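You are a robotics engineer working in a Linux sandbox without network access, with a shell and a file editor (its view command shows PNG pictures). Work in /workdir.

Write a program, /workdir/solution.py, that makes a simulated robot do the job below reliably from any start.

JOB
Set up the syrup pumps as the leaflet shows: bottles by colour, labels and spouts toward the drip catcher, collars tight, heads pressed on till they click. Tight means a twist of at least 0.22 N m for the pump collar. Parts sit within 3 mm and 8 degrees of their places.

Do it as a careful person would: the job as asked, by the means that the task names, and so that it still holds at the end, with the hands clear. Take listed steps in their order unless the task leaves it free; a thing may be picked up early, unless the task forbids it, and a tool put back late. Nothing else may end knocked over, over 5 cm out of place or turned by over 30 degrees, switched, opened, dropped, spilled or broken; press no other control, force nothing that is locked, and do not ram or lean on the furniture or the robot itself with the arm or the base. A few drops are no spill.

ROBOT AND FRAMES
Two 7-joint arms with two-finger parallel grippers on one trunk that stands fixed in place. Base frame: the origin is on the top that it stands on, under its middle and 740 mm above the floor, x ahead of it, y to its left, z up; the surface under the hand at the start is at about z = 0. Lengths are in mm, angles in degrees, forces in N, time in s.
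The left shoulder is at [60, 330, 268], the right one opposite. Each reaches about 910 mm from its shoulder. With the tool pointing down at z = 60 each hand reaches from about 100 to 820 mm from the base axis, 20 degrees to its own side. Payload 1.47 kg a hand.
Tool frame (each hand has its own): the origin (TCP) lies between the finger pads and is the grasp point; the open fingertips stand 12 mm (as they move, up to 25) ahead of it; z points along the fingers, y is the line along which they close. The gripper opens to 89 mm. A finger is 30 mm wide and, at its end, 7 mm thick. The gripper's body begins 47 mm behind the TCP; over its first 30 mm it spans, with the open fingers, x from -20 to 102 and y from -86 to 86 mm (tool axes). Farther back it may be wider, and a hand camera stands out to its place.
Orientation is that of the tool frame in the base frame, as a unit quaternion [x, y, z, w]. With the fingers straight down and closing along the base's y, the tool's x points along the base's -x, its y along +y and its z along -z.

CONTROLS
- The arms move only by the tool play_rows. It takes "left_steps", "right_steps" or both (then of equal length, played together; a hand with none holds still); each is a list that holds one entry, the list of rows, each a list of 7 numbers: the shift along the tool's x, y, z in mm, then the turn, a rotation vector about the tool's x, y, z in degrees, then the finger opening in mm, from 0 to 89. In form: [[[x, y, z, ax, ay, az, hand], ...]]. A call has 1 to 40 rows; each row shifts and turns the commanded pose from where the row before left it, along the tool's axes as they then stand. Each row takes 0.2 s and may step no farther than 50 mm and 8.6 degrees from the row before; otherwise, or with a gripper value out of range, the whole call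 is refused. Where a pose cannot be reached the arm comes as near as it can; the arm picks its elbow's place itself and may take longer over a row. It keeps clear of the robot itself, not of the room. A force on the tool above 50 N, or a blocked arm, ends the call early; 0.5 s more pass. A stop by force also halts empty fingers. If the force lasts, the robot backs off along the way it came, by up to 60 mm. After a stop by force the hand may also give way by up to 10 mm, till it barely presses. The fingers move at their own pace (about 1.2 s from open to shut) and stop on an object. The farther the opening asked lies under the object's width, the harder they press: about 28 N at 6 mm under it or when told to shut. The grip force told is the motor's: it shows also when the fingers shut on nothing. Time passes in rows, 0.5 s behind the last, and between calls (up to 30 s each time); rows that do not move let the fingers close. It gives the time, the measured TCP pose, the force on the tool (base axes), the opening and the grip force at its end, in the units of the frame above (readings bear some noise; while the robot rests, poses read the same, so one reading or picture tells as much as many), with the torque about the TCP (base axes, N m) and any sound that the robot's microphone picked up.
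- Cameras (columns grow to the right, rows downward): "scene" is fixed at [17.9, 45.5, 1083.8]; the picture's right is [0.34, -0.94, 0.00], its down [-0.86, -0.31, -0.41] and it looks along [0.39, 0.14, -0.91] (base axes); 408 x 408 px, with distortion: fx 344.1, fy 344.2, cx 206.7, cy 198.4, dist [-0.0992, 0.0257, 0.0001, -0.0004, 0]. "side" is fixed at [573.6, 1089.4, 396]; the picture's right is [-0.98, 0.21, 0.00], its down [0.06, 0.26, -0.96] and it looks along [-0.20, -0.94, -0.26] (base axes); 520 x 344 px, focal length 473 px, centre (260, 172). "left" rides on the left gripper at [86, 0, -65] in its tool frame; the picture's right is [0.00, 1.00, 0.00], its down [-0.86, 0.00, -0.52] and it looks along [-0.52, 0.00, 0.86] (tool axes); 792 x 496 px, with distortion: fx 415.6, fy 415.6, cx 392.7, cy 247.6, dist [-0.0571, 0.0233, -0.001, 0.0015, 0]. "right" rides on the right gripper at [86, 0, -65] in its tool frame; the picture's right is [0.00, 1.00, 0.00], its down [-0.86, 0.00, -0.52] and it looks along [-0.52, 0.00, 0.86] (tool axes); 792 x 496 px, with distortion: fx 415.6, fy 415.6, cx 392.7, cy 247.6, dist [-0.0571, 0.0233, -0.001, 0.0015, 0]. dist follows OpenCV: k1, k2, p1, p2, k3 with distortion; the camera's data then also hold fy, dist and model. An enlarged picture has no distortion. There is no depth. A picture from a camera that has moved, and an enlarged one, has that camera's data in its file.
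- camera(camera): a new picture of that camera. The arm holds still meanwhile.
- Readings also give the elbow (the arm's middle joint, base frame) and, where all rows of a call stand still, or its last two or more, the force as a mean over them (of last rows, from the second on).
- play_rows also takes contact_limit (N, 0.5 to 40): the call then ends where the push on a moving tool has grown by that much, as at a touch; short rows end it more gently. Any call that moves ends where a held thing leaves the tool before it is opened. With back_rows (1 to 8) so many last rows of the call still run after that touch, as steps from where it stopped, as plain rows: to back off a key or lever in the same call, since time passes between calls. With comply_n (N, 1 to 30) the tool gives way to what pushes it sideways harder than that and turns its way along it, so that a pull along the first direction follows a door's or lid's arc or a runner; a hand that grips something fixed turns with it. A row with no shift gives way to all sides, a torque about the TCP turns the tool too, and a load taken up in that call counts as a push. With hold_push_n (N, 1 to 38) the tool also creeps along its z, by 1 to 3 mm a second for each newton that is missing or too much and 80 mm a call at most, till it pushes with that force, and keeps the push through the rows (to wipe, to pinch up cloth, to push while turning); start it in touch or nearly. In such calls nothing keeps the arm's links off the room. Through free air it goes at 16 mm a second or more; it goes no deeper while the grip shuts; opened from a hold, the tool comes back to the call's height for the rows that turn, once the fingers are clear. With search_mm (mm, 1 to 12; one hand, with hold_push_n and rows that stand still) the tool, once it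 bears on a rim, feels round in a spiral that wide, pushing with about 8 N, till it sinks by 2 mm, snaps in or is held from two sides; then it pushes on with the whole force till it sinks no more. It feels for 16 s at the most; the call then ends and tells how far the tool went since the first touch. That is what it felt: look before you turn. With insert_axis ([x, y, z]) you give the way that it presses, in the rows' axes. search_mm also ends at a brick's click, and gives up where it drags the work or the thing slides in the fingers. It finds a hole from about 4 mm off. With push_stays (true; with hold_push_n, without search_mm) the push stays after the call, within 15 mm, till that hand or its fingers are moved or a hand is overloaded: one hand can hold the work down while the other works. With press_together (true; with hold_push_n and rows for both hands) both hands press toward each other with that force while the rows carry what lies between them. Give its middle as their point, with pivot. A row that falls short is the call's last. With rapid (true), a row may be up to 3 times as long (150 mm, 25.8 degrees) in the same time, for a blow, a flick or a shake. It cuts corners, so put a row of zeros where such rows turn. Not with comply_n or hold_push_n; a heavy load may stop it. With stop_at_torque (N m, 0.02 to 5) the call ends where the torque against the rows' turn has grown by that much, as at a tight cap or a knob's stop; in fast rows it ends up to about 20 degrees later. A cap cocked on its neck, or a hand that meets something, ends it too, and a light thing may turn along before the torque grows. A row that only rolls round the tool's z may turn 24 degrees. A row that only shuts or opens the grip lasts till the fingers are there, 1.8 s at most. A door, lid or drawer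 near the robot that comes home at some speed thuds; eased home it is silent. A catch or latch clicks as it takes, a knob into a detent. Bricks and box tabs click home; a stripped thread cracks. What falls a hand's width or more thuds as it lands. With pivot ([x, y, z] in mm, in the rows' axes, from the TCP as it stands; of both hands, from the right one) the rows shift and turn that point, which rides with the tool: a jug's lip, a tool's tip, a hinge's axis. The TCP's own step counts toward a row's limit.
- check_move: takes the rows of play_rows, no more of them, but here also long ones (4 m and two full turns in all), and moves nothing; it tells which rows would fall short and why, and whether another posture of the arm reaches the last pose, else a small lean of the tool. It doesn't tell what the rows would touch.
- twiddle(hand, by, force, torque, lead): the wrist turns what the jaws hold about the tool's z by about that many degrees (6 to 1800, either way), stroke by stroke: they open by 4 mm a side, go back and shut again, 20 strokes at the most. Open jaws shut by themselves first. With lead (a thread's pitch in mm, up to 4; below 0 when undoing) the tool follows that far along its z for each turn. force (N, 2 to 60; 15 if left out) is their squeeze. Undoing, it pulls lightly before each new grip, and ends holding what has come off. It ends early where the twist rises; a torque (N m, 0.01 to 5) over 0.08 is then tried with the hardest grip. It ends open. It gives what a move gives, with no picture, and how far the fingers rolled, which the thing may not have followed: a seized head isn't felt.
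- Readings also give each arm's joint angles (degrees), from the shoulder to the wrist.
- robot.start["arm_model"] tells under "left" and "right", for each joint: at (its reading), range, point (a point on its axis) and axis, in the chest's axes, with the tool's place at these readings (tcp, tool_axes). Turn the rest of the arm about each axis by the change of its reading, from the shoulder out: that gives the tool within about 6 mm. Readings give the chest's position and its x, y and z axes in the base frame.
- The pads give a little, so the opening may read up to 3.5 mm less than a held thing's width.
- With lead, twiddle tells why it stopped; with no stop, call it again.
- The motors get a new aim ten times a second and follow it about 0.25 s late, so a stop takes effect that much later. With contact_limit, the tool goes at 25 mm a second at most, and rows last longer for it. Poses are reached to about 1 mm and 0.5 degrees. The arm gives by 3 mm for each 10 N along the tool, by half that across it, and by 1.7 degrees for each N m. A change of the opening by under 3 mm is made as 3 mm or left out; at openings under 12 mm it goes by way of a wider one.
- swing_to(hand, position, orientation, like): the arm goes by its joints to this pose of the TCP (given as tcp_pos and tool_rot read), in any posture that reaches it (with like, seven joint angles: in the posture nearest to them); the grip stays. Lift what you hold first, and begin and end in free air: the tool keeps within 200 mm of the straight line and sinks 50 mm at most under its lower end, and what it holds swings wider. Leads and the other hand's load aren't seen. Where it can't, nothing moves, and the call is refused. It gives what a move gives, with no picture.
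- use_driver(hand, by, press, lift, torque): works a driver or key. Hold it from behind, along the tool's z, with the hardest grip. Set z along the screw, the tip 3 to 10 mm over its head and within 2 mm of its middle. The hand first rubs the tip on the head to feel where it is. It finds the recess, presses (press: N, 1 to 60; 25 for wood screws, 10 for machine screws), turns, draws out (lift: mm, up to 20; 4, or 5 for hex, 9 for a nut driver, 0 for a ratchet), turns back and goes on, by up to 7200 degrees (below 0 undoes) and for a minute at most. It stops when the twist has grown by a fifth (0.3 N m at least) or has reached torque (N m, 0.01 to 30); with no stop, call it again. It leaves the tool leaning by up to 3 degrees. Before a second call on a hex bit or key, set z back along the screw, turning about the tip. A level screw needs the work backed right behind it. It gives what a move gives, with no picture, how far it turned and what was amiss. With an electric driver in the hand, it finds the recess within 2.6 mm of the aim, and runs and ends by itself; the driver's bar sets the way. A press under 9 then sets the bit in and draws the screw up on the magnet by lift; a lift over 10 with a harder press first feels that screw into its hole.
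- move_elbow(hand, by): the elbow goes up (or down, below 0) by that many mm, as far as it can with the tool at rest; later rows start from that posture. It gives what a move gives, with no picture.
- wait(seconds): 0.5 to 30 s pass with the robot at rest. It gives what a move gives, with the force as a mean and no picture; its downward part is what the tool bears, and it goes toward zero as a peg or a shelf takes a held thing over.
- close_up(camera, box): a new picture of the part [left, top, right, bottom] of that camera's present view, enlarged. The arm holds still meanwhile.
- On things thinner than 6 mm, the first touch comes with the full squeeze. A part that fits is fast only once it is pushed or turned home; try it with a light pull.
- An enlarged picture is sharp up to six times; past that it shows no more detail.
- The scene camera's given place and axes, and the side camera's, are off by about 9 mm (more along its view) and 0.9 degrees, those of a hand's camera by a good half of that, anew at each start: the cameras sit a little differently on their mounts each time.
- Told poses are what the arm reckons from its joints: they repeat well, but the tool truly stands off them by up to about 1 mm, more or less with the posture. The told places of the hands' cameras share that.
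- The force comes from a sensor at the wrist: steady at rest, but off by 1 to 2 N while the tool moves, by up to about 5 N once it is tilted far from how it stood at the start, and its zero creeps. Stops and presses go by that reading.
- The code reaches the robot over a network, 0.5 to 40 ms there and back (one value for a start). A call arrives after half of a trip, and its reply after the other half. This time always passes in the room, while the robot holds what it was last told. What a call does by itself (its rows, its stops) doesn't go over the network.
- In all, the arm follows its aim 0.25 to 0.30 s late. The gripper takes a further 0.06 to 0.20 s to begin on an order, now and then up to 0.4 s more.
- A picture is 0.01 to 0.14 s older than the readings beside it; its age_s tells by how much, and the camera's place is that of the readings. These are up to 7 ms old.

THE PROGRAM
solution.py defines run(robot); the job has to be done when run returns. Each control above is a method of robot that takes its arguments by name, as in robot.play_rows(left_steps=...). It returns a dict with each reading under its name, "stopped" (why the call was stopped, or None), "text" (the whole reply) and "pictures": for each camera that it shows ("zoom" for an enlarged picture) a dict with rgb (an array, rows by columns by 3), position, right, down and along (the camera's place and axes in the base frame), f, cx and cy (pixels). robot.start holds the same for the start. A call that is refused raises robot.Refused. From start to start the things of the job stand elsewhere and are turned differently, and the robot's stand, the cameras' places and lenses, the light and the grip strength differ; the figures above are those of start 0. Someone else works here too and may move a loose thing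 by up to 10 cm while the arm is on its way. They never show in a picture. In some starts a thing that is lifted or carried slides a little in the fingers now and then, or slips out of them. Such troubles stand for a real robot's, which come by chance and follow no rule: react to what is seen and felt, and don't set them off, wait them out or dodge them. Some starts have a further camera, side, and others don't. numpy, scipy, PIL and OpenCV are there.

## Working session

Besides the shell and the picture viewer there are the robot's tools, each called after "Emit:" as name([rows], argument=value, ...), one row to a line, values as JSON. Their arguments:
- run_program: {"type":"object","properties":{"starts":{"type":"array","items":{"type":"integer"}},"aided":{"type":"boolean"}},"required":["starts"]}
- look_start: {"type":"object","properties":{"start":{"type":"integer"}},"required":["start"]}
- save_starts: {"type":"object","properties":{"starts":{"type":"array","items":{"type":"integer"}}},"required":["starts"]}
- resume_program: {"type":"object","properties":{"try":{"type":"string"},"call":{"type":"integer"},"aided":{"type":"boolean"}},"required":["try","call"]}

Start 0 reads:
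time_s: 0.0
left_tcp_pos: [380.0, 516.1, 296.5]
left_tool_rot: [0.0, 1.0, 0.0, 0.0]
left_ft_force: [0.0, 0.0, 0.0]
left_ft_torque: [0.0, 0.0, 0.0]
left_opening: 88.9
left_gripper_force: 0.1
left_joint angles: [-60.1, -23.7, 25.0, 126.4, 10.1, 75.5, 140.4]
left_elbow: [42.0, 255.0, 555.8]
right_tcp_pos: [387.1, 58.0, 334.4]
right_tool_rot: [0.0, 1.0, 0.0, 0.0]
right_ft_force: [0.0, 0.0, 0.0]
right_ft_torque: [0.0, 0.0, 0.0]
right_opening: 88.9
right_gripper_force: 0.0
right_joint angles: [45.7, 5.7, 4.4, 92.6, -0.5, 81.6, -129.8]
right_elbow: [114.0, -269.1, 554.0]
chest position: [0.0, 0.1, 268.1]
chest axes: [[1.0, 0.0, 0.0], [0.0, 1.0, 0.0], [0.0, 0.0, 1.0]]
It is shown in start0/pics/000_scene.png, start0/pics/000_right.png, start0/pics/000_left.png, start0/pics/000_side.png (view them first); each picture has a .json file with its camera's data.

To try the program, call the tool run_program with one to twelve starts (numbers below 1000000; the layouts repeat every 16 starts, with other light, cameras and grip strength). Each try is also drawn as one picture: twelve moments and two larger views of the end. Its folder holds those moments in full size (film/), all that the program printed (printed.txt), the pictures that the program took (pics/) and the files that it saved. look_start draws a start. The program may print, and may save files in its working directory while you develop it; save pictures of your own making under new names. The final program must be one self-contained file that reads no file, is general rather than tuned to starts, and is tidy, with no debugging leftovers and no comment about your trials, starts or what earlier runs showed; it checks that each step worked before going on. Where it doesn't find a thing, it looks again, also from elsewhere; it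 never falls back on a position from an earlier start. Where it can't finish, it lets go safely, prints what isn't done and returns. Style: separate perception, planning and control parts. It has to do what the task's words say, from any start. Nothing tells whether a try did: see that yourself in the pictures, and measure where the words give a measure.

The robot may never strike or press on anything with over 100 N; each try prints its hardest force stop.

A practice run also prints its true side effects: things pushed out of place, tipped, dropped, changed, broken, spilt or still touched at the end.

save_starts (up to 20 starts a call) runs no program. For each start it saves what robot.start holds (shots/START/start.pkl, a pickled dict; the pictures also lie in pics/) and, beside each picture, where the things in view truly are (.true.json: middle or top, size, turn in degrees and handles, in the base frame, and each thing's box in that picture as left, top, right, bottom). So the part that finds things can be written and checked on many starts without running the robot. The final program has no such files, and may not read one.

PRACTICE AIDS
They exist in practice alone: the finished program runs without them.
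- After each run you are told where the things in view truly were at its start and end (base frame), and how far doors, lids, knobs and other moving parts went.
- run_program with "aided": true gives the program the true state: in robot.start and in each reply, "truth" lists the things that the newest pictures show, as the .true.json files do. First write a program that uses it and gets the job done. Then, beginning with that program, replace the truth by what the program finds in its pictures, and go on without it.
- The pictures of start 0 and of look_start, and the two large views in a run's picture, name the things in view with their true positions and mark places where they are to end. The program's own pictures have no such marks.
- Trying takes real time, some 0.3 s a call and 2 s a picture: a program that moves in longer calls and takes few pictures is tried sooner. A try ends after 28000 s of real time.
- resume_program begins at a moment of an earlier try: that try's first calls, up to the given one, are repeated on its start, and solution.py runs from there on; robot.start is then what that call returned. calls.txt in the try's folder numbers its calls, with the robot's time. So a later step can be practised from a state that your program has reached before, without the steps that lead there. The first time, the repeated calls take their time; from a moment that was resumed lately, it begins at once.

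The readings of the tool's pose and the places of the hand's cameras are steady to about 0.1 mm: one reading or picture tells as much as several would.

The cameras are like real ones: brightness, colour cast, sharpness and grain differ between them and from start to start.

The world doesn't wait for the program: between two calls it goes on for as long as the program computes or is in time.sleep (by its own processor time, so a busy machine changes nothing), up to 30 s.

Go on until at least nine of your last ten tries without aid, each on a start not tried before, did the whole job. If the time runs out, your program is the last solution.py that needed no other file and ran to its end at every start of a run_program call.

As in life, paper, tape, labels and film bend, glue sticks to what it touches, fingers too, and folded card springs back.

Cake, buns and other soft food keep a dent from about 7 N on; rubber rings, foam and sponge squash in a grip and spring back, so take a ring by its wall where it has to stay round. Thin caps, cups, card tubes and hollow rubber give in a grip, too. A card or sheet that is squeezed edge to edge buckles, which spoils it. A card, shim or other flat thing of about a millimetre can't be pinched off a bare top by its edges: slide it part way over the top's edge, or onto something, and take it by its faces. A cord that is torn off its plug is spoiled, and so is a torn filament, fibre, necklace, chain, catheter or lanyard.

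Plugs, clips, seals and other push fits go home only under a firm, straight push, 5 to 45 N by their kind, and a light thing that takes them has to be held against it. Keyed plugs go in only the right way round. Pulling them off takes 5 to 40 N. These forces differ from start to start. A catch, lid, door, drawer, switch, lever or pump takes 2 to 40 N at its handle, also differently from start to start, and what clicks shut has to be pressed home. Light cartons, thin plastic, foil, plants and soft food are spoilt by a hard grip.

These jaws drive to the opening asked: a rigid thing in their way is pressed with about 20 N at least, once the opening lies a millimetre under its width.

```bash
cd /workdir; ls -laR . | head -60; for f in start0/pics/*.json; do echo $f; cat $f; echo; done; nproc; free -g; python3 -V; pip list 2>/dev/null
```

```text
.:
total 16
drwxr-xr-x  4 agent agent 4096 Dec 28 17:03 .
drwxr-xr-x 22 root  root  4096 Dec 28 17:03 ..
drwxr-xr-x  2 agent agent 4096 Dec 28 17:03 pics
drwxr-xr-x  3 agent agent 4096 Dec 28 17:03 start0

./pics:
total 8
drwxr-xr-x 2 agent agent 4096 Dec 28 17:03 .
drwxr-xr-x 4 agent agent 4096 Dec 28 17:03 ..

./start0:
total 12
drwxr-xr-x 3 agent agent 4096 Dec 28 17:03 .
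drwxr-xr-x 4 agent agent 4096 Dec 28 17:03 ..
drwxr-xr-x 2 agent agent 4096 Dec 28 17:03 pics

./start0/pics:
total 1696
drwxr-xr-x 2 agent agent   4096 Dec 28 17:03 .
drwxr-xr-x 3 agent agent   4096 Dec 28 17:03 ..
-rw-r--r-- 1 agent agent    271 Jan  1  1970 000_left.json
-rw-r--r-- 1 agent agent 574648 Jan  1  1970 000_left.png
-rw-r--r-- 1 agent agent    269 Jan  1  1970 000_right.json
-rw-r--r-- 1 agent agent 528422 Jan  1  1970 000_right.png
-rw-r--r-- 1 agent agent    272 Jan  1  1970 000_scene.json
-rw-r--r-- 1 agent agent 275938 Jan  1  1970 000_scene.png
-rw-r--r-- 1 agent agent    194 Jan  1  1970 000_side.json
-rw-r--r-- 1 agent agent 321912 Jan  1  1970 000_side.png
start0/pics/000_left.json
{"position": [293.7, 515.3, 360.6], "right": [-0.0002, 1.0, -0.0004], "down": [0.8557, 0.0004, 0.5176], "along": [0.5176, -0.0003, -0.8557], "f": 415.6, "cx": 392.7, "cy": 247.6, "fy": 415.6, "dist": [-0.0571, 0.0233, -0.001, 0.0015, 0], "model": "radial", "age_s": 0.02}
start0/pics/000_right.json
{"position": [300.6, 58.0, 398.9], "right": [-0.0004, 1.0, 0.0001], "down": [0.8556, 0.0003, 0.5176], "along": [0.5176, 0.0002, -0.8556], "f": 415.6, "cx": 392.7, "cy": 247.6, "fy": 415.6, "dist": [-0.0571, 0.0233, -0.001, 0.0015, 0], "model": "radial", "age_s": 0.031}
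start0/pics/000_scene.json
{"position": [17.9, 45.5, 1083.8], "right": [0.3383, -0.941, 0.0], "down": [-0.8575, -0.3083, -0.4118], "along": [0.3875, 0.1393, -0.9113], "f": 344.1, "cx": 206.7, "cy": 198.4, "fy": 344.2, "dist": [-0.0992, 0.0257, 0.0001, -0.0004, 0], "model": "radial", "age_s": 0.032}
start0/pics/000_side.json
{"position": [573.6, 1089.4, 396.0], "right": [-0.9777, 0.2098, 0.0], "down": [0.055, 0.2565, -0.965], "along": [-0.2025, -0.9435, -0.2623], "f": 472.6, "cx": 260.0, "cy": 172.0, "age_s": 0.048}
2
               total        used        free      shared  buff/cache   available
Mem:               3           0           3           0           0           3
Swap:              0           0           0
Python 3.13.15
```

View /workdir/start0/pics/000_scene.png

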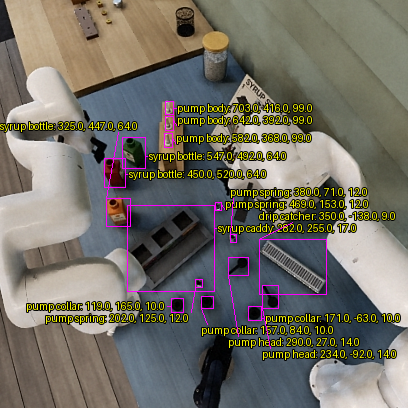

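View /workdir/start0/pics/000_right.png

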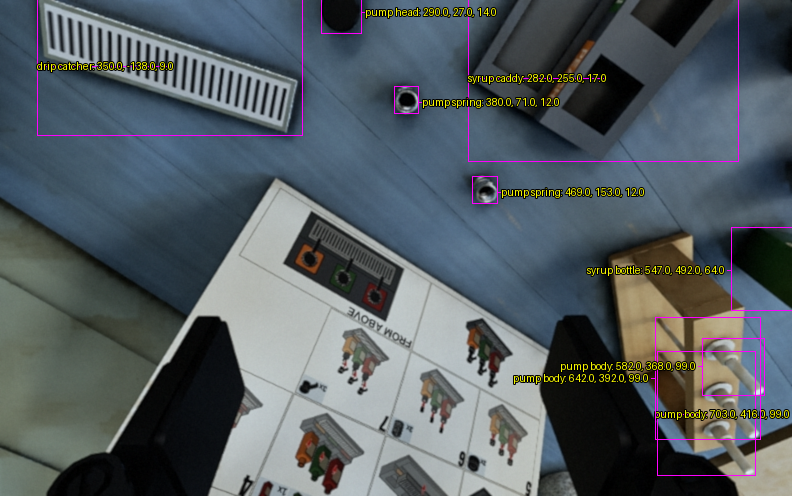

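View /workdir/start0/pics/000_left.png

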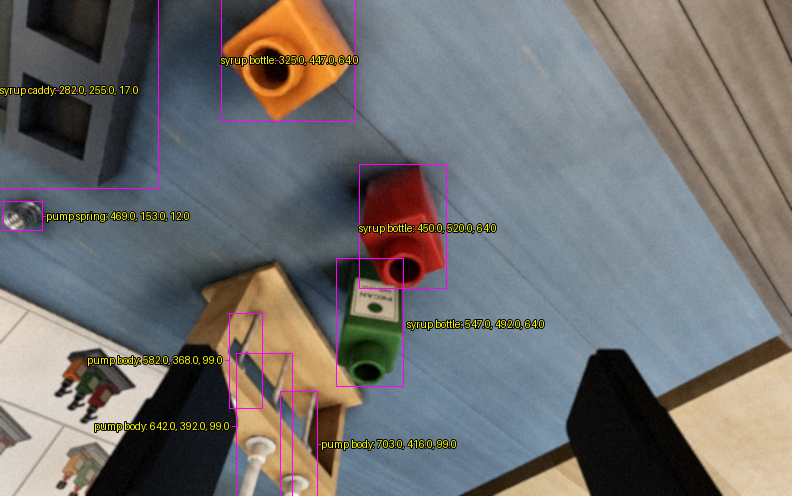

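View /workdir/start0/pics/000_side.png

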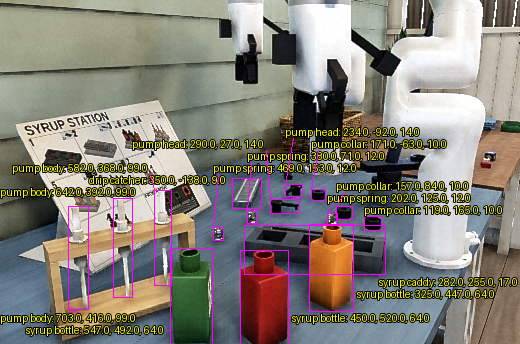

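Emit:
save_starts(starts=[0,1,2,3,4,5,6,7,8,9,10,11,12,13,14,15])

```text
shots/0: start.pkl, pics/000_scene.true.json, pics/000_right.true.json, pics/000_left.true.json, pics/000_side.true.json
shots/1: start.pkl, pics/000_scene.true.json, pics/000_right.true.json, pics/000_left.true.json, pics/000_side.true.json
shots/2: start.pkl, pics/000_scene.true.json, pics/000_right.true.json, pics/000_left.true.json, pics/000_side.true.json
shots/3: start.pkl, pics/000_scene.true.json, pics/000_right.true.json, pics/000_left.true.json, pics/000_side.true.json
shots/4: start.pkl, pics/000_scene.true.json, pics/000_right.true.json, pics/000_left.true.json, pics/000_side.true.json
shots/5: start.pkl, pics/000_scene.true.json, pics/000_right.true.json, pics/000_left.true.json, pics/000_side.true.json
shots/6: start.pkl, pics/000_scene.true.json, pics/000_right.true.json, pics/000_left.true.json, pics/000_side.true.json
shots/7: start.pkl, pics/000_scene.true.json, pics/000_right.true.json, pics/000_left.true.json, pics/000_side.true.json
shots/8: start.pkl, pics/000_scene.true.json, pics/000_right.true.json, pics/000_left.true.json, pics/000_side.true.json
shots/9: start.pkl, pics/000_scene.true.json, pics/000_right.true.json, pics/000_left.true.json, pics/000_side.true.json
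shots/10: start.pkl, pics/000_scene.true.json, pics/000_right.true.json, pics/000_left.true.json, pics/000_side.true.json
shots/11: start.pkl, pics/000_scene.true.json, pics/000_right.true.json, pics/000_left.true.json, pics/000_side.true.json
shots/12: start.pkl, pics/000_scene.true.json, pics/000_right.true.json, pics/000_left.true.json, pics/000_side.true.json
shots/13: start.pkl, pics/000_scene.true.json, pics/000_right.true.json, pics/000_left.true.json, pics/000_side.true.json
shots/14: start.pkl, pics/000_scene.true.json, pics/000_right.true.json, pics/000_left.true.json, pics/000_side.true.json
shots/15: start.pkl, pics/000_scene.true.json, pics/000_right.true.json, pics/000_left.true.json, pics/000_side.true.json
```

```bash
cd /workdir; python3 -c "
import numpy, scipy, PIL, cv2
print(numpy.__version__, scipy.__version__, PIL.__version__, cv2.__version__)"; ls -R shots | head -40; python3 -c "help('modules')" 2>/dev/null | head -80
```

```text
2.3.5 1.16.1 12.3.0 4.12.0
shots:
0
1
10
11
12
13
14
15
2
3
4
5
6
7
8
9

shots/0:
pics
start.pkl

shots/0/pics:
000_left.json
000_left.png
000_left.true.json
000_right.json
000_right.png
000_right.true.json
000_scene.json
000_scene.png
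000_scene.true.json
000_side.json
000_side.png
000_side.true.json

shots/1:
pics
start.pkl


Please wait a moment while I gather a list of all available modules...

OpenGL              _stat               fcntl               readline
PIL                 _statistics         filecmp             reprlib
__future__          _string             fileinput           resource
__hello__           _strptime           fnmatch             rlcompleter
__phello__          _struct             fractions           robot_link
_abc                _suggestions        fsspec              runpy
_aix_support        _symtable           ftplib              sched
_android_support    _sysconfig          functools           scipy
_apple_support      _sysconfigdata__linux_x86_64-linux-gnu gc                  secrets
_ast                _testbuffer         genericpath         select
_asyncio            _testcapi           getopt              selectors
_bisect             _testclinic         getpass             shelve
_blake2             _testclinic_limited gettext             shlex
_bz2                _testexternalinspection glfw                shutil
_codecs             _testimportmultiple glob                signal
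_codecs_cn          _testinternalcapi   graphlib            site
_codecs_hk          _testlimitedcapi    grp                 smtplib
_codecs_iso2022     _testmultiphase     gzip                socket
_codecs_jp          _testsinglephase    hashlib             socketserver
_codecs_kr          _thread             heapq               sqlite3
_codecs_tw          _threading_local    hmac                sre_compile
_collections        _tokenize           html                sre_constants
_collections_abc    _tracemalloc        http                sre_parse
_colorize           _typing             idlelib             ssl
_compat_pickle      _uuid               imaplib             stat
_compression        _warnings           importlib           statistics
_contextvars        _weakref            importlib_resources string
_csv                _weakrefset         inspect             stringprep
_ctypes             _xxtestfuzz         io                  struct
_ctypes_test        _zoneinfo           ipaddress           subprocess
_curses             abc                 itertools           symtable
_curses_panel       absl                json                sys
_datetime           antigravity         keyword             sysconfig
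_dbm                argparse            linecache           syslog
_decimal            array               locale              tabnanny
_elementtree        ast                 logging             tarfile
_functools          asyncio             lzma                tempfile
_gdbm               atexit              mailbox             termios
_hashlib            base64              marshal             test
_heapq              bdb                 math                textwrap
_imp                binascii            mimetypes           this
_interpchannels     bisect              mmap                threading
_interpqueues       builtins            modulefinder        time
_interpreters       bz2                 mujoco              timeit
_io                 cProfile            multiprocessing     tkinter
_ios_support        calendar            netrc               token
_json               cmath               ntpath              tokenize
_locale             cmd                 nturl2path          tomllib
_lsprof             code                numbers             trace
_lzma               codecs              numpy               traceback
_markupbase         codeop              opcode              tracemalloc
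_md5                collections         operator            tty
_multibytecodec     colorsys            optparse            turtle
_multiprocessing    compileall          os                  turtledemo
_opcode             concurrent          pathlib             types
_opcode_metadata    configparser        pdb                 typing
_operator           contextlib          pickle              typing_extensions
_osx_support        contextvars         pickletools         unicodedata
_pickle             copy                pkgutil             unittest
_posixshmem         copyreg             platform            urllib
_posixsubprocess    csv                 plistlib            uuid
_py_abc             ctypes              poplib              venv
_pydatetime         curses              posix               warnings
_pydecimal          cv2                 posixpath           wave
_pyio               dataclasses         pprint              weakref
_pylong             datetime            profile             webbrowser
_pyrepl             dbm                 pstats              wsgiref
_queue              decimal             pty                 xml
_random             difflib             pwd                 xmlrpc
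_sha1               dis                 py_compile          xxlimited
_sha2               doctest             pyclbr              xxlimited_35
_sha3               email               pydoc               xxsubtype
_signal             encodings           pydoc_data          zipapp
_sitebuiltins       ensurepip           pyexpat             zipfile
_socket             enum                queue               zipimport
_sqlite3            errno               quopri              zipp
_sre                etils               random              zlib
```

```bash
cd /workdir; python3 - <<'E'
import json,pickle
print(open('shots/0/pics/000_scene.true.json').read())
s=pickle.load(open('shots/0/start.pkl','rb'))
for k,v in s.items():
    if k=='pictures':
        for c,p in v.items(): print(c,{a:(b if a!='rgb' else b.shape) for a,b in p.items()})
    else: print(k,':',v)
E
```

```text
{"time_s": 0.0, "things": [{"name": "syrup caddy", "centre": [282.0, 255.0, 17.0], "size": [260.0, 145.0, 34.0], "yaw": -29.0, "tilt": 0, "foot_top_z": [0.0, 34.0], "box": [127, 205, 214, 291]}, {"name": "drip catcher", "centre": [350.0, -138.0, 9.0], "size": [220.0, 50.0, 17.0], "yaw": -109.0, "tilt": 0, "foot_top_z": [0.0, 17.0], "box": [259, 239, 326, 294]}, {"name": "syrup bottle", "centre": [450.0, 520.0, 64.0], "size": [50.0, 50.0, 128.0], "yaw": 22.0, "tilt": 0, "foot_top_z": [0.0, 128.0], "box": [104, 158, 125, 187]}, {"name": "pump body", "centre": [703.0, 416.0, 99.0], "size": [27.0, 27.0, 163.0], "yaw": -158.0, "tilt": 0, "foot_top_z": [17.0, 180.0], "box": [165, 101, 173, 114]}, {"name": "pump spring", "centre": [469.0, 153.0, 12.0], "size": [21.0, 21.0, 24.0], "yaw": 165.0, "tilt": 0, "foot_top_z": [0.0, 24.0], "box": [215, 202, 221, 210]}, {"name": "syrup bottle", "centre": [547.0, 492.0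, 64.0], "size": [50.0, 50.0, 128.0], "yaw": -101.0, "tilt": 0, "foot_top_z": [0.0, 128.0], "box": [122, 137, 145, 168]}, {"name": "pump body", "centre": [642.0, 392.0, 99.0], "size": [27.0, 27.0, 163.0], "yaw": -158.0, "tilt": 0, "foot_top_z": [17.0, 180.0], "box": [165, 116, 173, 130]}, {"name": "pump spring", "centre": [380.0, 71.0, 12.0], "size": [21.0, 21.0, 24.0], "yaw": 176.0, "tilt": 0, "foot_top_z": [0.0, 24.0], "box": [230, 234, 236, 242]}, {"name": "syrup bottle", "centre": [325.0, 447.0, 64.0], "size": [50.0, 50.0, 128.0], "yaw": -58.0, "tilt": 0, "foot_top_z": [0.0, 128.0], "box": [106, 198, 130, 226]}, {"name": "pump body", "centre": [582.0, 368.0, 99.0], "size": [27.0, 27.0, 163.0], "yaw": -158.0, "tilt": 0, "foot_top_z": [17.0, 180.0], "box": [164, 133, 172, 147]}, {"name": "pump spring", "centre": [202.0, 125.0, 12.0], "size": [21.0, 21.0, 24.0], "yaw": 64.0, "tilt": 0, "foot_top_z": [0.0, 24.0], "box": [195, 279, 202, 287]}, {"name": "pump collar", "centre": [119.0, 165.0, 10.0], "size": [37.0, 37.0, 20.0], "yaw": 163.0, "tilt": 0, "foot_top_z": [0.0, 20.0], "box": [171, 298, 183, 312]}, {"name": "pump collar", "centre": [157.0, 84.0, 10.0], "size": [37.0, 37.0, 20.0], "yaw": 109.0, "tilt": 0, "foot_top_z": [0.0, 20.0], "box": [201, 296, 213, 308]}, {"name": "pump collar", "centre": [171.0, -63.0, 10.0], "size": [37.0, 37.0, 20.0], "yaw": 52.0, "tilt": 0, "foot_top_z": [0.0, 20.0], "box": [248, 306, 261, 320]}, {"name": "pump head", "centre": [290.0, 27.0, 14.0], "size": [32.0, 72.0, 28.0], "yaw": -122.0, "tilt": 0, "foot_top_z": [0.0, 28.0], "box": [228, 257, 248, 275]}, {"name": "pump head", "centre": [234.0, -92.0, 14.0], "size": [32.0, 72.0, 28.0], "yaw": 136.0, "tilt": 0, "foot_top_z": [0.0, 28.0], "box": [262, 285, 278, 308]}]}
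stopped : None
text : time_s: 0.0
left_tcp_pos: [380.0, 516.1, 296.5]
left_tool_rot: [0.0, 1.0, 0.0, 0.0]
left_ft_force: [0.0, 0.0, 0.0]
left_ft_torque: [0.0, 0.0, 0.0]
left_opening: 88.9
left_gripper_force: 0.1
left_joint angles: [-60.1, -23.7, 25.0, 126.4, 10.1, 75.5, 140.4]
left_elbow: [42.0, 255.0, 555.8]
right_tcp_pos: [387.1, 58.0, 334.4]
right_tool_rot: [0.0, 1.0, 0.0, 0.0]
right_ft_force: [0.0, 0.0, 0.0]
right_ft_torque: [0.0, 0.0, 0.0]
right_opening: 88.9
right_gripper_force: 0.0
right_joint angles: [45.7, 5.7, 4.4, 92.6, -0.5, 81.6, -129.8]
right_elbow: [114.0, -269.1, 554.0]
chest position: [0.0, 0.1, 268.1]
chest axes: [[1.0, 0.0, 0.0], [0.0, 1.0, 0.0], [0.0, 0.0, 1.0]]
time_s : 0.0
left_tcp_pos : [380.0, 516.1, 296.5]
left_tool_rot : [0.0, 1.0, 0.0, 0.0]
left_ft_force : [0.0, 0.0, 0.0]
left_ft_torque : [0.0, 0.0, 0.0]
left_opening : 88.9
left_gripper_force : 0.1
left_joint angles : [-60.1, -23.7, 25.0, 126.4, 10.1, 75.5, 140.4]
left_elbow : [42.0, 255.0, 555.8]
right_tcp_pos : [387.1, 58.0, 334.4]
right_tool_rot : [0.0, 1.0, 0.0, 0.0]
right_ft_force : [0.0, 0.0, 0.0]
right_ft_torque : [0.0, 0.0, 0.0]
right_opening : 88.9
right_gripper_force : 0.0
right_joint angles : [45.7, 5.7, 4.4, 92.6, -0.5, 81.6, -129.8]
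right_elbow : [114.0, -269.1, 554.0]
chest position : [0.0, 0.1, 268.1]
chest axes : [[1.0, 0.0, 0.0], [0.0, 1.0, 0.0], [0.0, 0.0, 1.0]]
scene {'position': array([  17.9,   45.5, 1083.8]), 'right': array([ 0.3383, -0.941 ,  0.    ]), 'down': array([-0.8575, -0.3083, -0.4118]), 'along': array([ 0.3875,  0.1393, -0.9113]), 'f': 344.1, 'cx': 206.7, 'cy': 198.4, 'fy': 344.2, 'dist': array([-0.0992,  0.0257,  0.0001, -0.0004,  0.    ]), 'model': 'radial', 'age_s': 0.032, 'rgb': (408, 408, 3)}
right {'position': array([300.6,  58. , 398.9]), 'right': array([-4.e-04,  1.e+00,  1.e-04]), 'down': array([8.556e-01, 3.000e-04, 5.176e-01]), 'along': array([ 5.176e-01,  2.000e-04, -8.556e-01]), 'f': 415.6, 'cx': 392.7, 'cy': 247.6, 'fy': 415.6, 'dist': array([-0.0571,  0.0233, -0.001 ,  0.0015,  0.    ]), 'model': 'radial', 'age_s': 0.031, 'rgb': (496, 792, 3)}
left {'position': array([293.7, 515.3, 360.6]), 'right': array([-2.e-04,  1.e+00, -4.e-04]), 'down': array([8.557e-01, 4.000e-04, 5.176e-01]), 'along': array([ 5.176e-01, -3.000e-04, -8.557e-01]), 'f': 415.6, 'cx': 392.7, 'cy': 247.6, 'fy': 415.6, 'dist': array([-0.0571,  0.0233, -0.001 ,  0.0015,  0.    ]), 'model': 'radial', 'age_s': 0.02, 'rgb': (496, 792, 3)}
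side {'position': array([ 573.6, 1089.4,  396. ]), 'right': array([-0.9777,  0.2098,  0.    ]), 'down': array([ 0.055 ,  0.2565, -0.965 ]), 'along': array([-0.2025, -0.9435, -0.2623]), 'f': 472.6, 'cx': 260.0, 'cy': 172.0, 'age_s': 0.048, 'rgb': (344, 520, 3)}
arm_model : {'left': {'at': [-60.14, -23.65, 25.01, 126.42, 10.13, 75.45, 140.42], 'range': [[-175.0, 175.0], [-116.0, 118.0], [-175.0, 175.0], [-3.0, 181.0], [-175.0, 175.0], [-95.0, 178.0], [-175.0, 175.0]], 'point': [[60.0, 330.0, 0.0], [60.0, 330.0, 0.0], [1.5, 228.1, 268.4], [42.4, 254.8, 287.5], [321.4, 467.7, 275.3], [321.4, 467.7, 275.3], [380.1, 516.0, 178.3]], 'axis': [[0.0, 0.0, -1.0], [-0.8673, 0.4979, 0.0], [0.1997, 0.3479, -0.916], [-0.5931, 0.7871, 0.1696], [-0.7462, -0.6165, 0.2513], [-0.637, 0.7709, -0.0006], [-0.0003, 0.0005, 1.0]], 'slides': [False, False, False, False, False, False, False], 'tcp': [380.1, 516.0, 28.5], 'tool_axes': [[-1.0, 0.0003, -0.0003], [0.0003, 1.0, -0.0005], [0.0003, -0.0005, -1.0]]}, 'right': {'at': [45.73, 5.73, 4.41, 92.63, -0.45, 81.65, -129.83], 'range': [[-175.0, 175.0], [-116.0, 118.0], [-175.0, 175.0], [-3.0, 181.0], [-175.0, 175.0], [-95.0, 178.0], [-175.0, 175.0]], 'point': [[60.0, -330.0, 0.0], [60.0, -330.0, 0.0], [80.4, -309.0, 291.6], [113.9, -268.9, 286.3], [338.5, -0.4, 313.3], [338.5, -0.4, 313.3], [387.2, 58.0, 216.3]], 'axis': [[0.0, 0.0, 1.0], [-0.7161, 0.698, 0.0], [0.0698, 0.0716, 0.995], [-0.7674, 0.6411, 0.0077], [0.6335, 0.76, -0.1452], [-0.7681, 0.6403, -0.0001], [0.0001, 0.0, -1.0]], 'slides': [False, False, False, False, False, False, False], 'tcp': [387.2, 58.0, 66.5], 'tool_axes': [[-1.0, -0.0003, -0.0001], [-0.0003, 1.0, 0.0], [0.0001, 0.0, -1.0]]}}
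```

```bash
cd /workdir; mkdir -p v; python3 - <<'E'
import cv2,numpy as np
for g in range(4):
    ims=[cv2.resize(cv2.imread(f'shots/{i}/pics/000_scene.png'),None,fx=2,fy=2,interpolation=cv2.INTER_CUBIC) for i in range(4*g,4*g+4)]
    cv2.imwrite(f'v/scenes{g}.png',np.vstack([np.hstack(ims[:2]),np.hstack(ims[2:])]))
ims=[cv2.imread(f'shots/{i}/pics/000_scene.png') for i in range(16)]
cv2.imwrite('v/scenes.png',np.vstack([np.hstack(ims[4*i:4*i+4]) for i in range(4)]))
E
```

```text
(no output)
```

View /workdir/v/scenes.png

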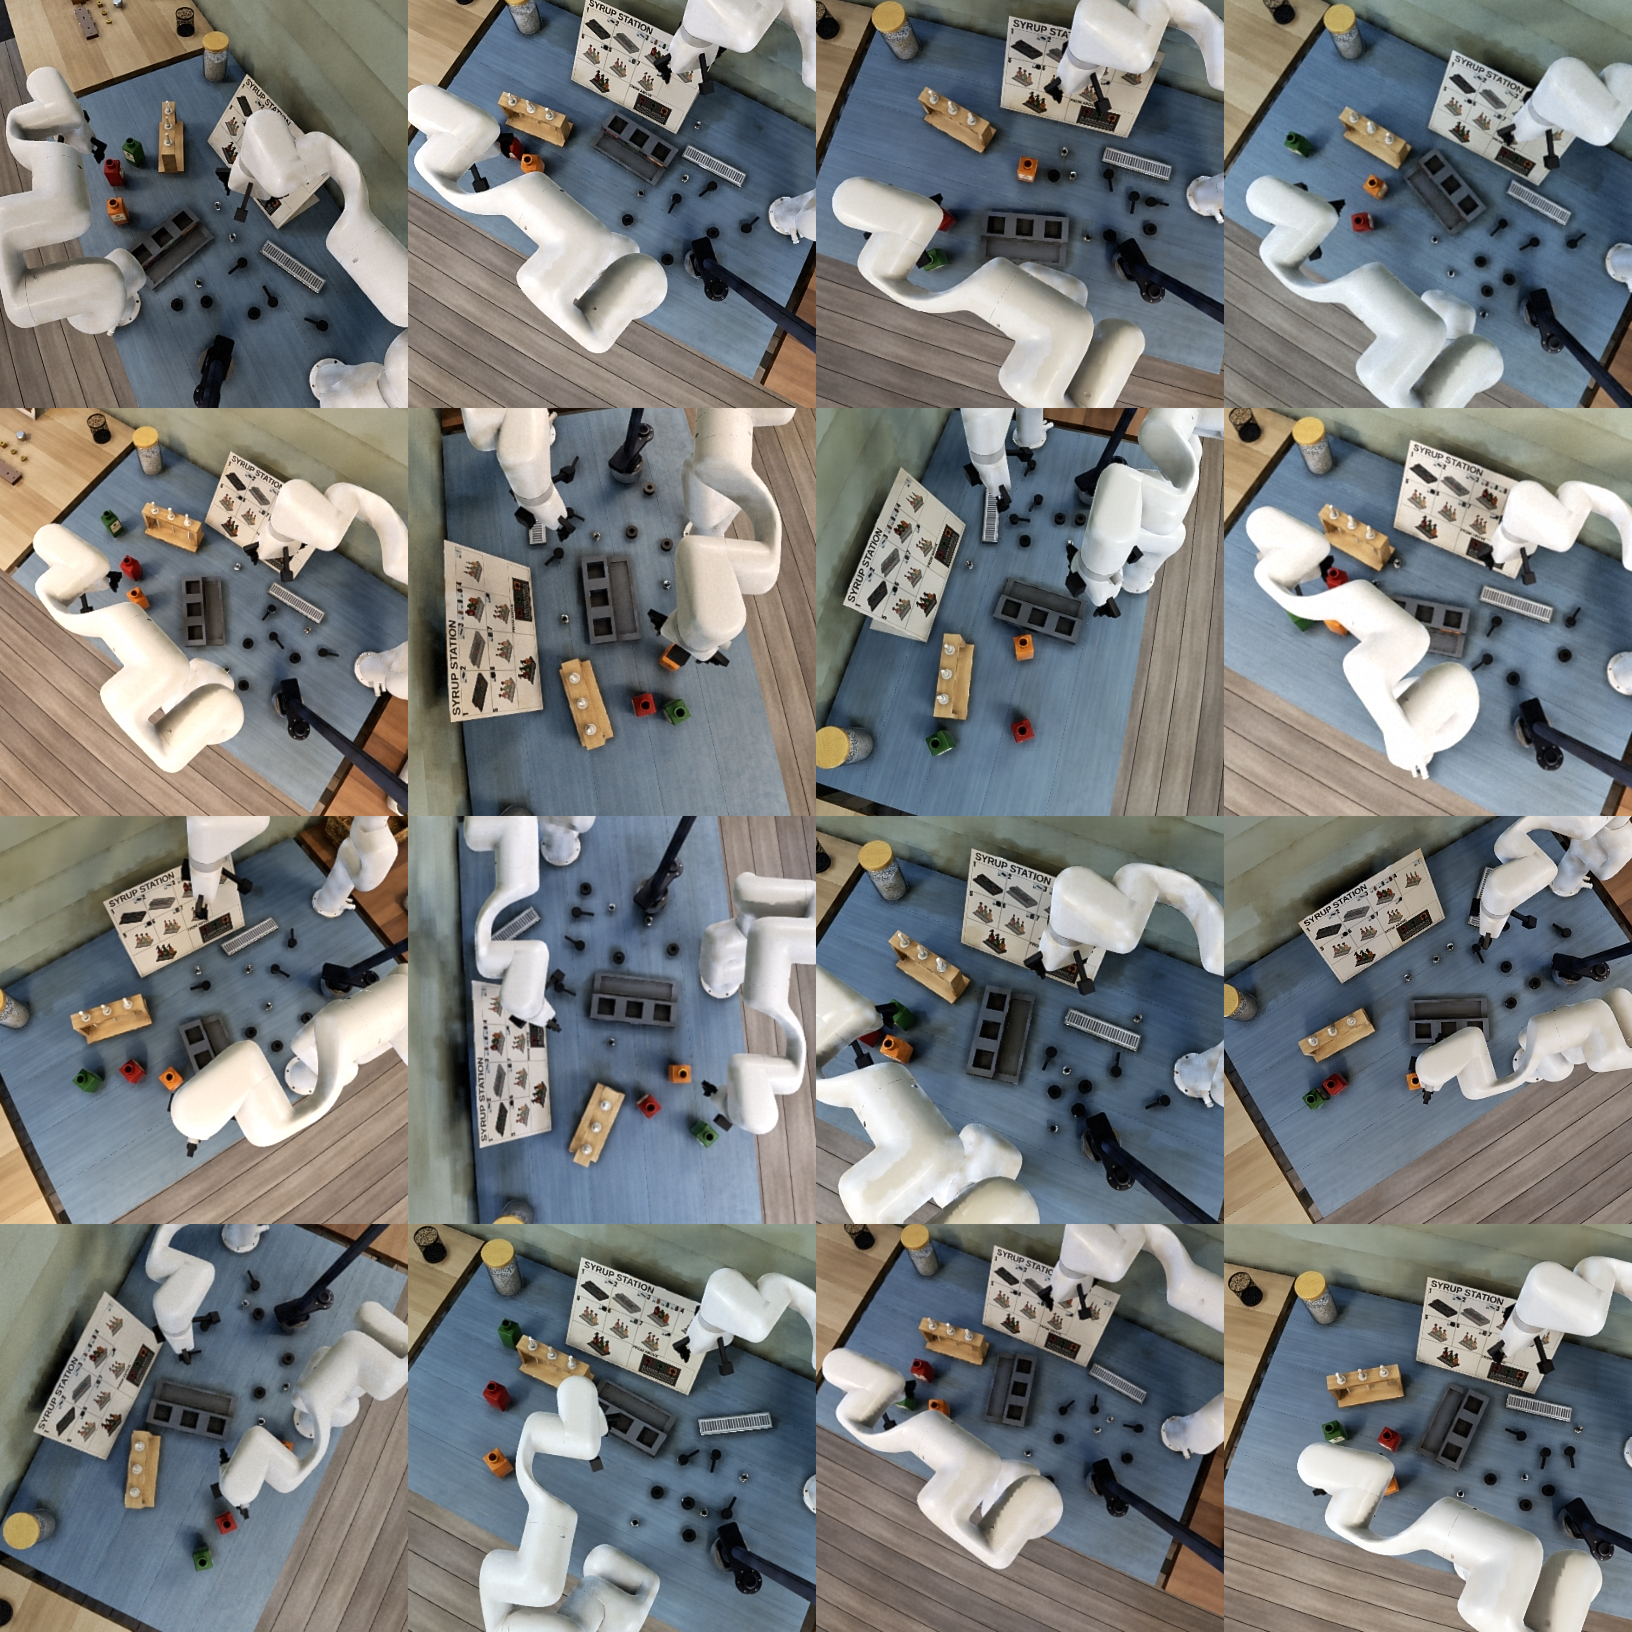

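```bash
cd /workdir; cat > truths.py <<'E'
import json,pickle,glob,numpy as np
def truth(i):
    T={}
    for f in glob.glob(f'shots/{i}/pics/*.true.json'):
        for t in json.load(open(f))['things']:
            T[(t['name'],tuple(t['centre']))]=t
    return sorted(T.values(),key=lambda t:t['name'])
if __name__=='__main__':
  for i in range(16):
    s=pickle.load(open(f'shots/{i}/start.pkl','rb'))
    print('==',i,s['left_tcp_pos'],s['right_tcp_pos'],s['chest position'],list(s['pictures']), s['pictures']['scene']['position'])
    d={}
    for t in truth(i): d.setdefault(t['name'],[]).append('(%d,%d,%d|%d)'%(*t['centre'],t['yaw']))
    print('  '+'; '.join(k.split()[-1]+' '+' '.join(v) for k,v in d.items()))
E
python3 truths.py
```

```text
== 0 [380.0, 516.1, 296.5] [387.1, 58.0, 334.4] [0.0, 0.1, 268.1] ['scene', 'right', 'left', 'side'] [  17.9   45.5 1083.8]
  catcher (350,-138,9|-109); body (703,416,99|-158) (642,392,99|-158) (582,368,99|-158); collar (119,165,10|163) (157,84,10|109) (171,-63,10|52); head (290,27,14|-122) (234,-92,14|136); spring (469,153,12|165) (380,71,12|176) (202,125,12|64); bottle (450,520,64|22) (547,492,64|-101) (325,447,64|-58); caddy (282,255,17|-29)
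== 1 [392.7, 478.1, 363.4] [461.5, -30.5, 373.9] [0.1, 0.1, 268.1] ['scene', 'right', 'left', 'side'] [  73.8  259.1 1134.9]
  catcher (290,-148,9|-135); body (642,428,99|-129) (601,377,99|-129) (560,327,99|-129); collar (197,182,10|-103) (40,98,10|-147) (78,-70,10|97); head (204,25,14|-136) (217,-97,14|-160); spring (270,115,12|139) (276,-40,12|57) (441,-144,12|-102); bottle (526,479,64|-120) (611,563,64|20) (445,427,64|68); caddy (424,93,17|-140)
== 2 [356.7, 440.2, 333.1] [461.8, -25.2, 314.7] [0.1, -0.1, 268.0] ['scene', 'right', 'left', 'side'] [ 177.   266.3 1106.5]
  catcher (255,-184,9|-135); body (690,282,99|-149) (634,249,99|-149) (578,216,99|-149); collar (345,67,10|28) (103,7,10|37) (58,-113,10|-155); head (249,-76,14|-112) (154,-106,14|-130); spring (397,0,12|-7) (129,70,12|-123) (317,16,12|115); bottle (380,426,64|-163) (288,499,64|-95) (393,135,64|-131); caddy (219,241,17|-123)
== 3 [417.5, 513.7, 329.4] [461.9, -14.4, 385.9] [0.0, 0.0, 267.9] ['scene', 'right', 'left', 'side'] [ 253.2  273.  1192.8]
  catcher (325,-113,9|-135); body (719,392,99|-137) (671,348,99|-137) (623,304,99|-137); collar (195,127,10|101) (100,133,10|-39) (116,55,10|-85); head (282,43,14|-151) (204,-38,14|-170); spring (186,228,12|21) (302,250,12|72) (35,163,12|-126); bottle (410,453,64|-5) (715,598,64|-125) (509,386,64|-48); caddy (444,181,17|-156)
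== 4 [376.4, 518.8, 334.0] [389.9, 37.5, 353.1] [0.1, 0.0, 268.1] ['scene', 'right', 'left', 'side'] [  36.9  260.1 1142.8]
  catcher (343,-111,9|-132); body (732,355,99|-122) (698,300,99|-122) (663,245,99|-122); collar (221,94,10|-103) (80,136,10|-22) (144,-62,10|42); head (318,2,14|-137) (213,-8,14|-61); spring (517,80,12|-77) (237,-129,12|163) (141,184,12|-125); bottle (551,471,64|52) (751,533,64|-53) (427,457,64|115); caddy (365,234,17|-5)
== 5 [456.9, 427.2, 332.3] [390.3, 30.3, 289.3] [-0.2, -0.1, 268.0] ['scene', 'right', 'left', 'side'] [ 607.9  372.5 1054.4]
  catcher (295,-147,9|41); body (716,374,99|-127) (677,322,99|-127) (639,270,99|-127); collar (155,251,10|133) (182,139,10|-21) (22,101,10|-103); head (387,-5,14|80) (240,-37,14|-174); spring (266,321,12|-26) (521,133,12|-51) (257,59,12|178); bottle (593,452,64|49) (559,532,64|62) (446,448,64|-93); caddy (394,207,17|-138)
== 6 [350.7, 391.4, 380.2] [389.2, 45.8, 338.9] [-0.0, -0.0, 268.0] ['scene', 'right', 'left', 'side'] [ 592.2  569.7 1116.8]
  catcher (346,-102,9|-123); body (748,387,99|-124) (711,334,99|-124) (675,280,99|-124); collar (303,47,10|-128) (101,72,10|35) (158,34,10|152); head (279,-28,14|-130) (201,-56,14|116); spring (185,134,12|60) (502,28,12|88) (189,224,12|79); bottle (612,557,64|169) (818,474,64|177) (494,361,64|69); caddy (382,278,17|-49)
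== 7 [471.7, 452.1, 342.9] [390.6, -29.0, 318.6] [-0.1, -0.2, 268.1] ['scene', 'right', 'left', 'side'] [ -37.7  292.5 1387.7]
  catcher (359,-91,9|-127); body (751,353,99|-139) (702,310,99|-139) (653,268,99|-139); collar (108,149,10|-60) (151,-2,10|2) (167,-170,10|-176); head (311,2,14|-140) (219,70,14|-162); spring (551,297,12|-28) (596,212,12|-100) (158,258,12|157); bottle (572,399,64|52) (504,529,64|109) (458,430,64|51); caddy (380,199,17|-119)
== 8 [357.1, 509.1, 386.0] [462.4, 4.1, 357.7] [0.1, 0.0, 268.0] ['scene', 'right', 'left', 'side'] [ 357.5  510.5 1128.6]
  catcher (325,-113,9|-135); body (754,328,99|-149) (698,295,99|-149) (642,261,99|-149); collar (256,233,10|173) (163,258,10|143) (80,142,10|-103); head (453,118,14|117) (199,1,14|-108); spring (477,59,12|53) (216,130,12|8) (306,14,12|-43); bottle (587,447,64|-34) (715,506,64|67) (467,441,64|146); caddy (359,340,17|-56)
== 9 [385.2, 508.9, 307.1] [507.7, 9.9, 282.3] [0.1, -0.0, 268.0] ['scene', 'right', 'left', 'side'] [ 508.9  218.6 1486.1]
  catcher (384,-267,9|168); body (708,338,99|-163) (645,320,99|-163) (583,301,99|-163); collar (219,48,10|-30) (88,159,10|-118) (116,-176,10|125); head (404,-11,14|-164) (271,-87,14|8); spring (434,198,12|-123) (111,-73,12|123) (68,42,12|-94); bottle (507,401,64|-10) (465,580,64|84) (378,411,64|130); caddy (287,170,17|-56)
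== 10 [422.2, 408.8, 287.0] [391.1, -28.8, 327.8] [0.0, 0.0, 268.0] ['scene', 'right', 'left', 'side'] [ 101.8  188.2 1093.2]
  catcher (280,-139,9|-134); body (687,292,99|-146) (632,256,99|-146) (578,220,99|-146); collar (152,-26,10|-151) (170,59,10|180) (101,17,10|-134); head (260,39,14|-137) (172,-130,14|55); spring (83,99,12|-81) (212,4,12|-140) (272,-249,12|-138); bottle (513,486,64|128) (523,380,64|-145) (432,414,64|-131); caddy (377,132,17|-33)
== 11 [380.0, 423.5, 359.3] [319.5, 31.8, 386.1] [0.1, 0.0, 267.8] ['scene', 'right', 'left', 'side'] [ 385.7  429.5 1525.1]
  catcher (331,-199,9|85); body (751,418,99|-139) (702,375,99|-139) (653,332,99|-139); collar (168,148,10|-15) (207,29,10|-44) (101,64,10|-76); head (308,8,14|-141) (252,-92,14|140); spring (524,138,12|163) (407,3,12|-149) (445,54,12|-19); bottle (669,533,64|52) (719,590,64|-38) (422,466,64|24); caddy (360,251,17|14)
== 12 [385.7, 426.0, 306.0] [389.8, 36.8, 297.4] [0.1, -0.0, 268.1] ['scene', 'right', 'left', 'side'] [ 447.   398.9 1473.8]
  catcher (313,-182,9|-153); body (647,360,99|-115) (619,302,99|-115) (592,243,99|-115); collar (193,197,10|-109) (67,124,10|-137) (104,-48,10|-77); head (356,5,14|-97) (264,-66,14|-88); spring (222,284,12|-63) (107,205,12|-79) (134,-93,12|42); bottle (432,534,64|-177) (532,611,64|-96) (201,390,64|-33); caddy (412,177,17|-33)
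== 13 [363.5, 286.8, 309.3] [461.0, -43.3, 364.5] [0.1, 0.1, 268.1] ['scene', 'right', 'left', 'side'] [  33.2  329.2 1423.5]
  catcher (345,-163,9|-103); body (726,341,99|-136) (679,296,99|-136) (632,250,99|-136); collar (168,58,10|137) (226,131,10|-17) (82,88,10|65); head (294,8,14|12) (257,-56,14|-125); spring (185,-124,12|-36) (166,220,12|-89) (128,26,12|-130); bottle (643,487,64|46) (827,395,64|137) (443,535,64|19); caddy (471,135,17|41)
== 14 [415.7, 510.3, 300.6] [513.1, -20.2, 341.6] [0.0, 0.0, 267.9] ['scene', 'right', 'left', 'side'] [ 103.5  259.4 1121.9]
  catcher (306,-192,9|-140); body (680,363,99|-128) (640,312,99|-128) (600,260,99|-128); collar (190,84,10|33) (67,168,10|58) (44,-117,10|-152); head (284,19,14|22) (260,-80,14|60); spring (174,-56,12|-67) (192,-111,12|142) (180,204,12|-128); bottle (571,452,64|-126) (493,543,64|-123) (418,438,64|70); caddy (417,182,17|149)
== 15 [419.9, 484.1, 280.3] [493.2, 1.7, 337.5] [-0.2, 0.0, 268.0] ['scene', 'right', 'left', 'side'] [ 269.1  358.  1114. ]
  catcher (365,-107,9|-133); body (724,412,99|-110) (702,351,99|-110) (680,290,99|-110); collar (247,158,10|-167) (122,104,10|-136) (123,17,10|-144); head (330,11,14|126) (216,-25,14|-137); spring (237,-183,12|-145) (255,264,12|-100) (198,61,12|73); bottle (506,372,64|-147) (611,511,64|-99) (388,444,64|81); caddy (456,172,17|125)
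```

```bash
cd /workdir; python3 - <<'E'
import cv2,numpy as np
ims=[cv2.imread(f'shots/{i}/pics/000_right.png') for i in range(8)]
cv2.imwrite('v/rights.png',np.vstack([np.hstack(ims[2*i:2*i+2]) for i in range(4)]))
E
```

```text
(no output)
```

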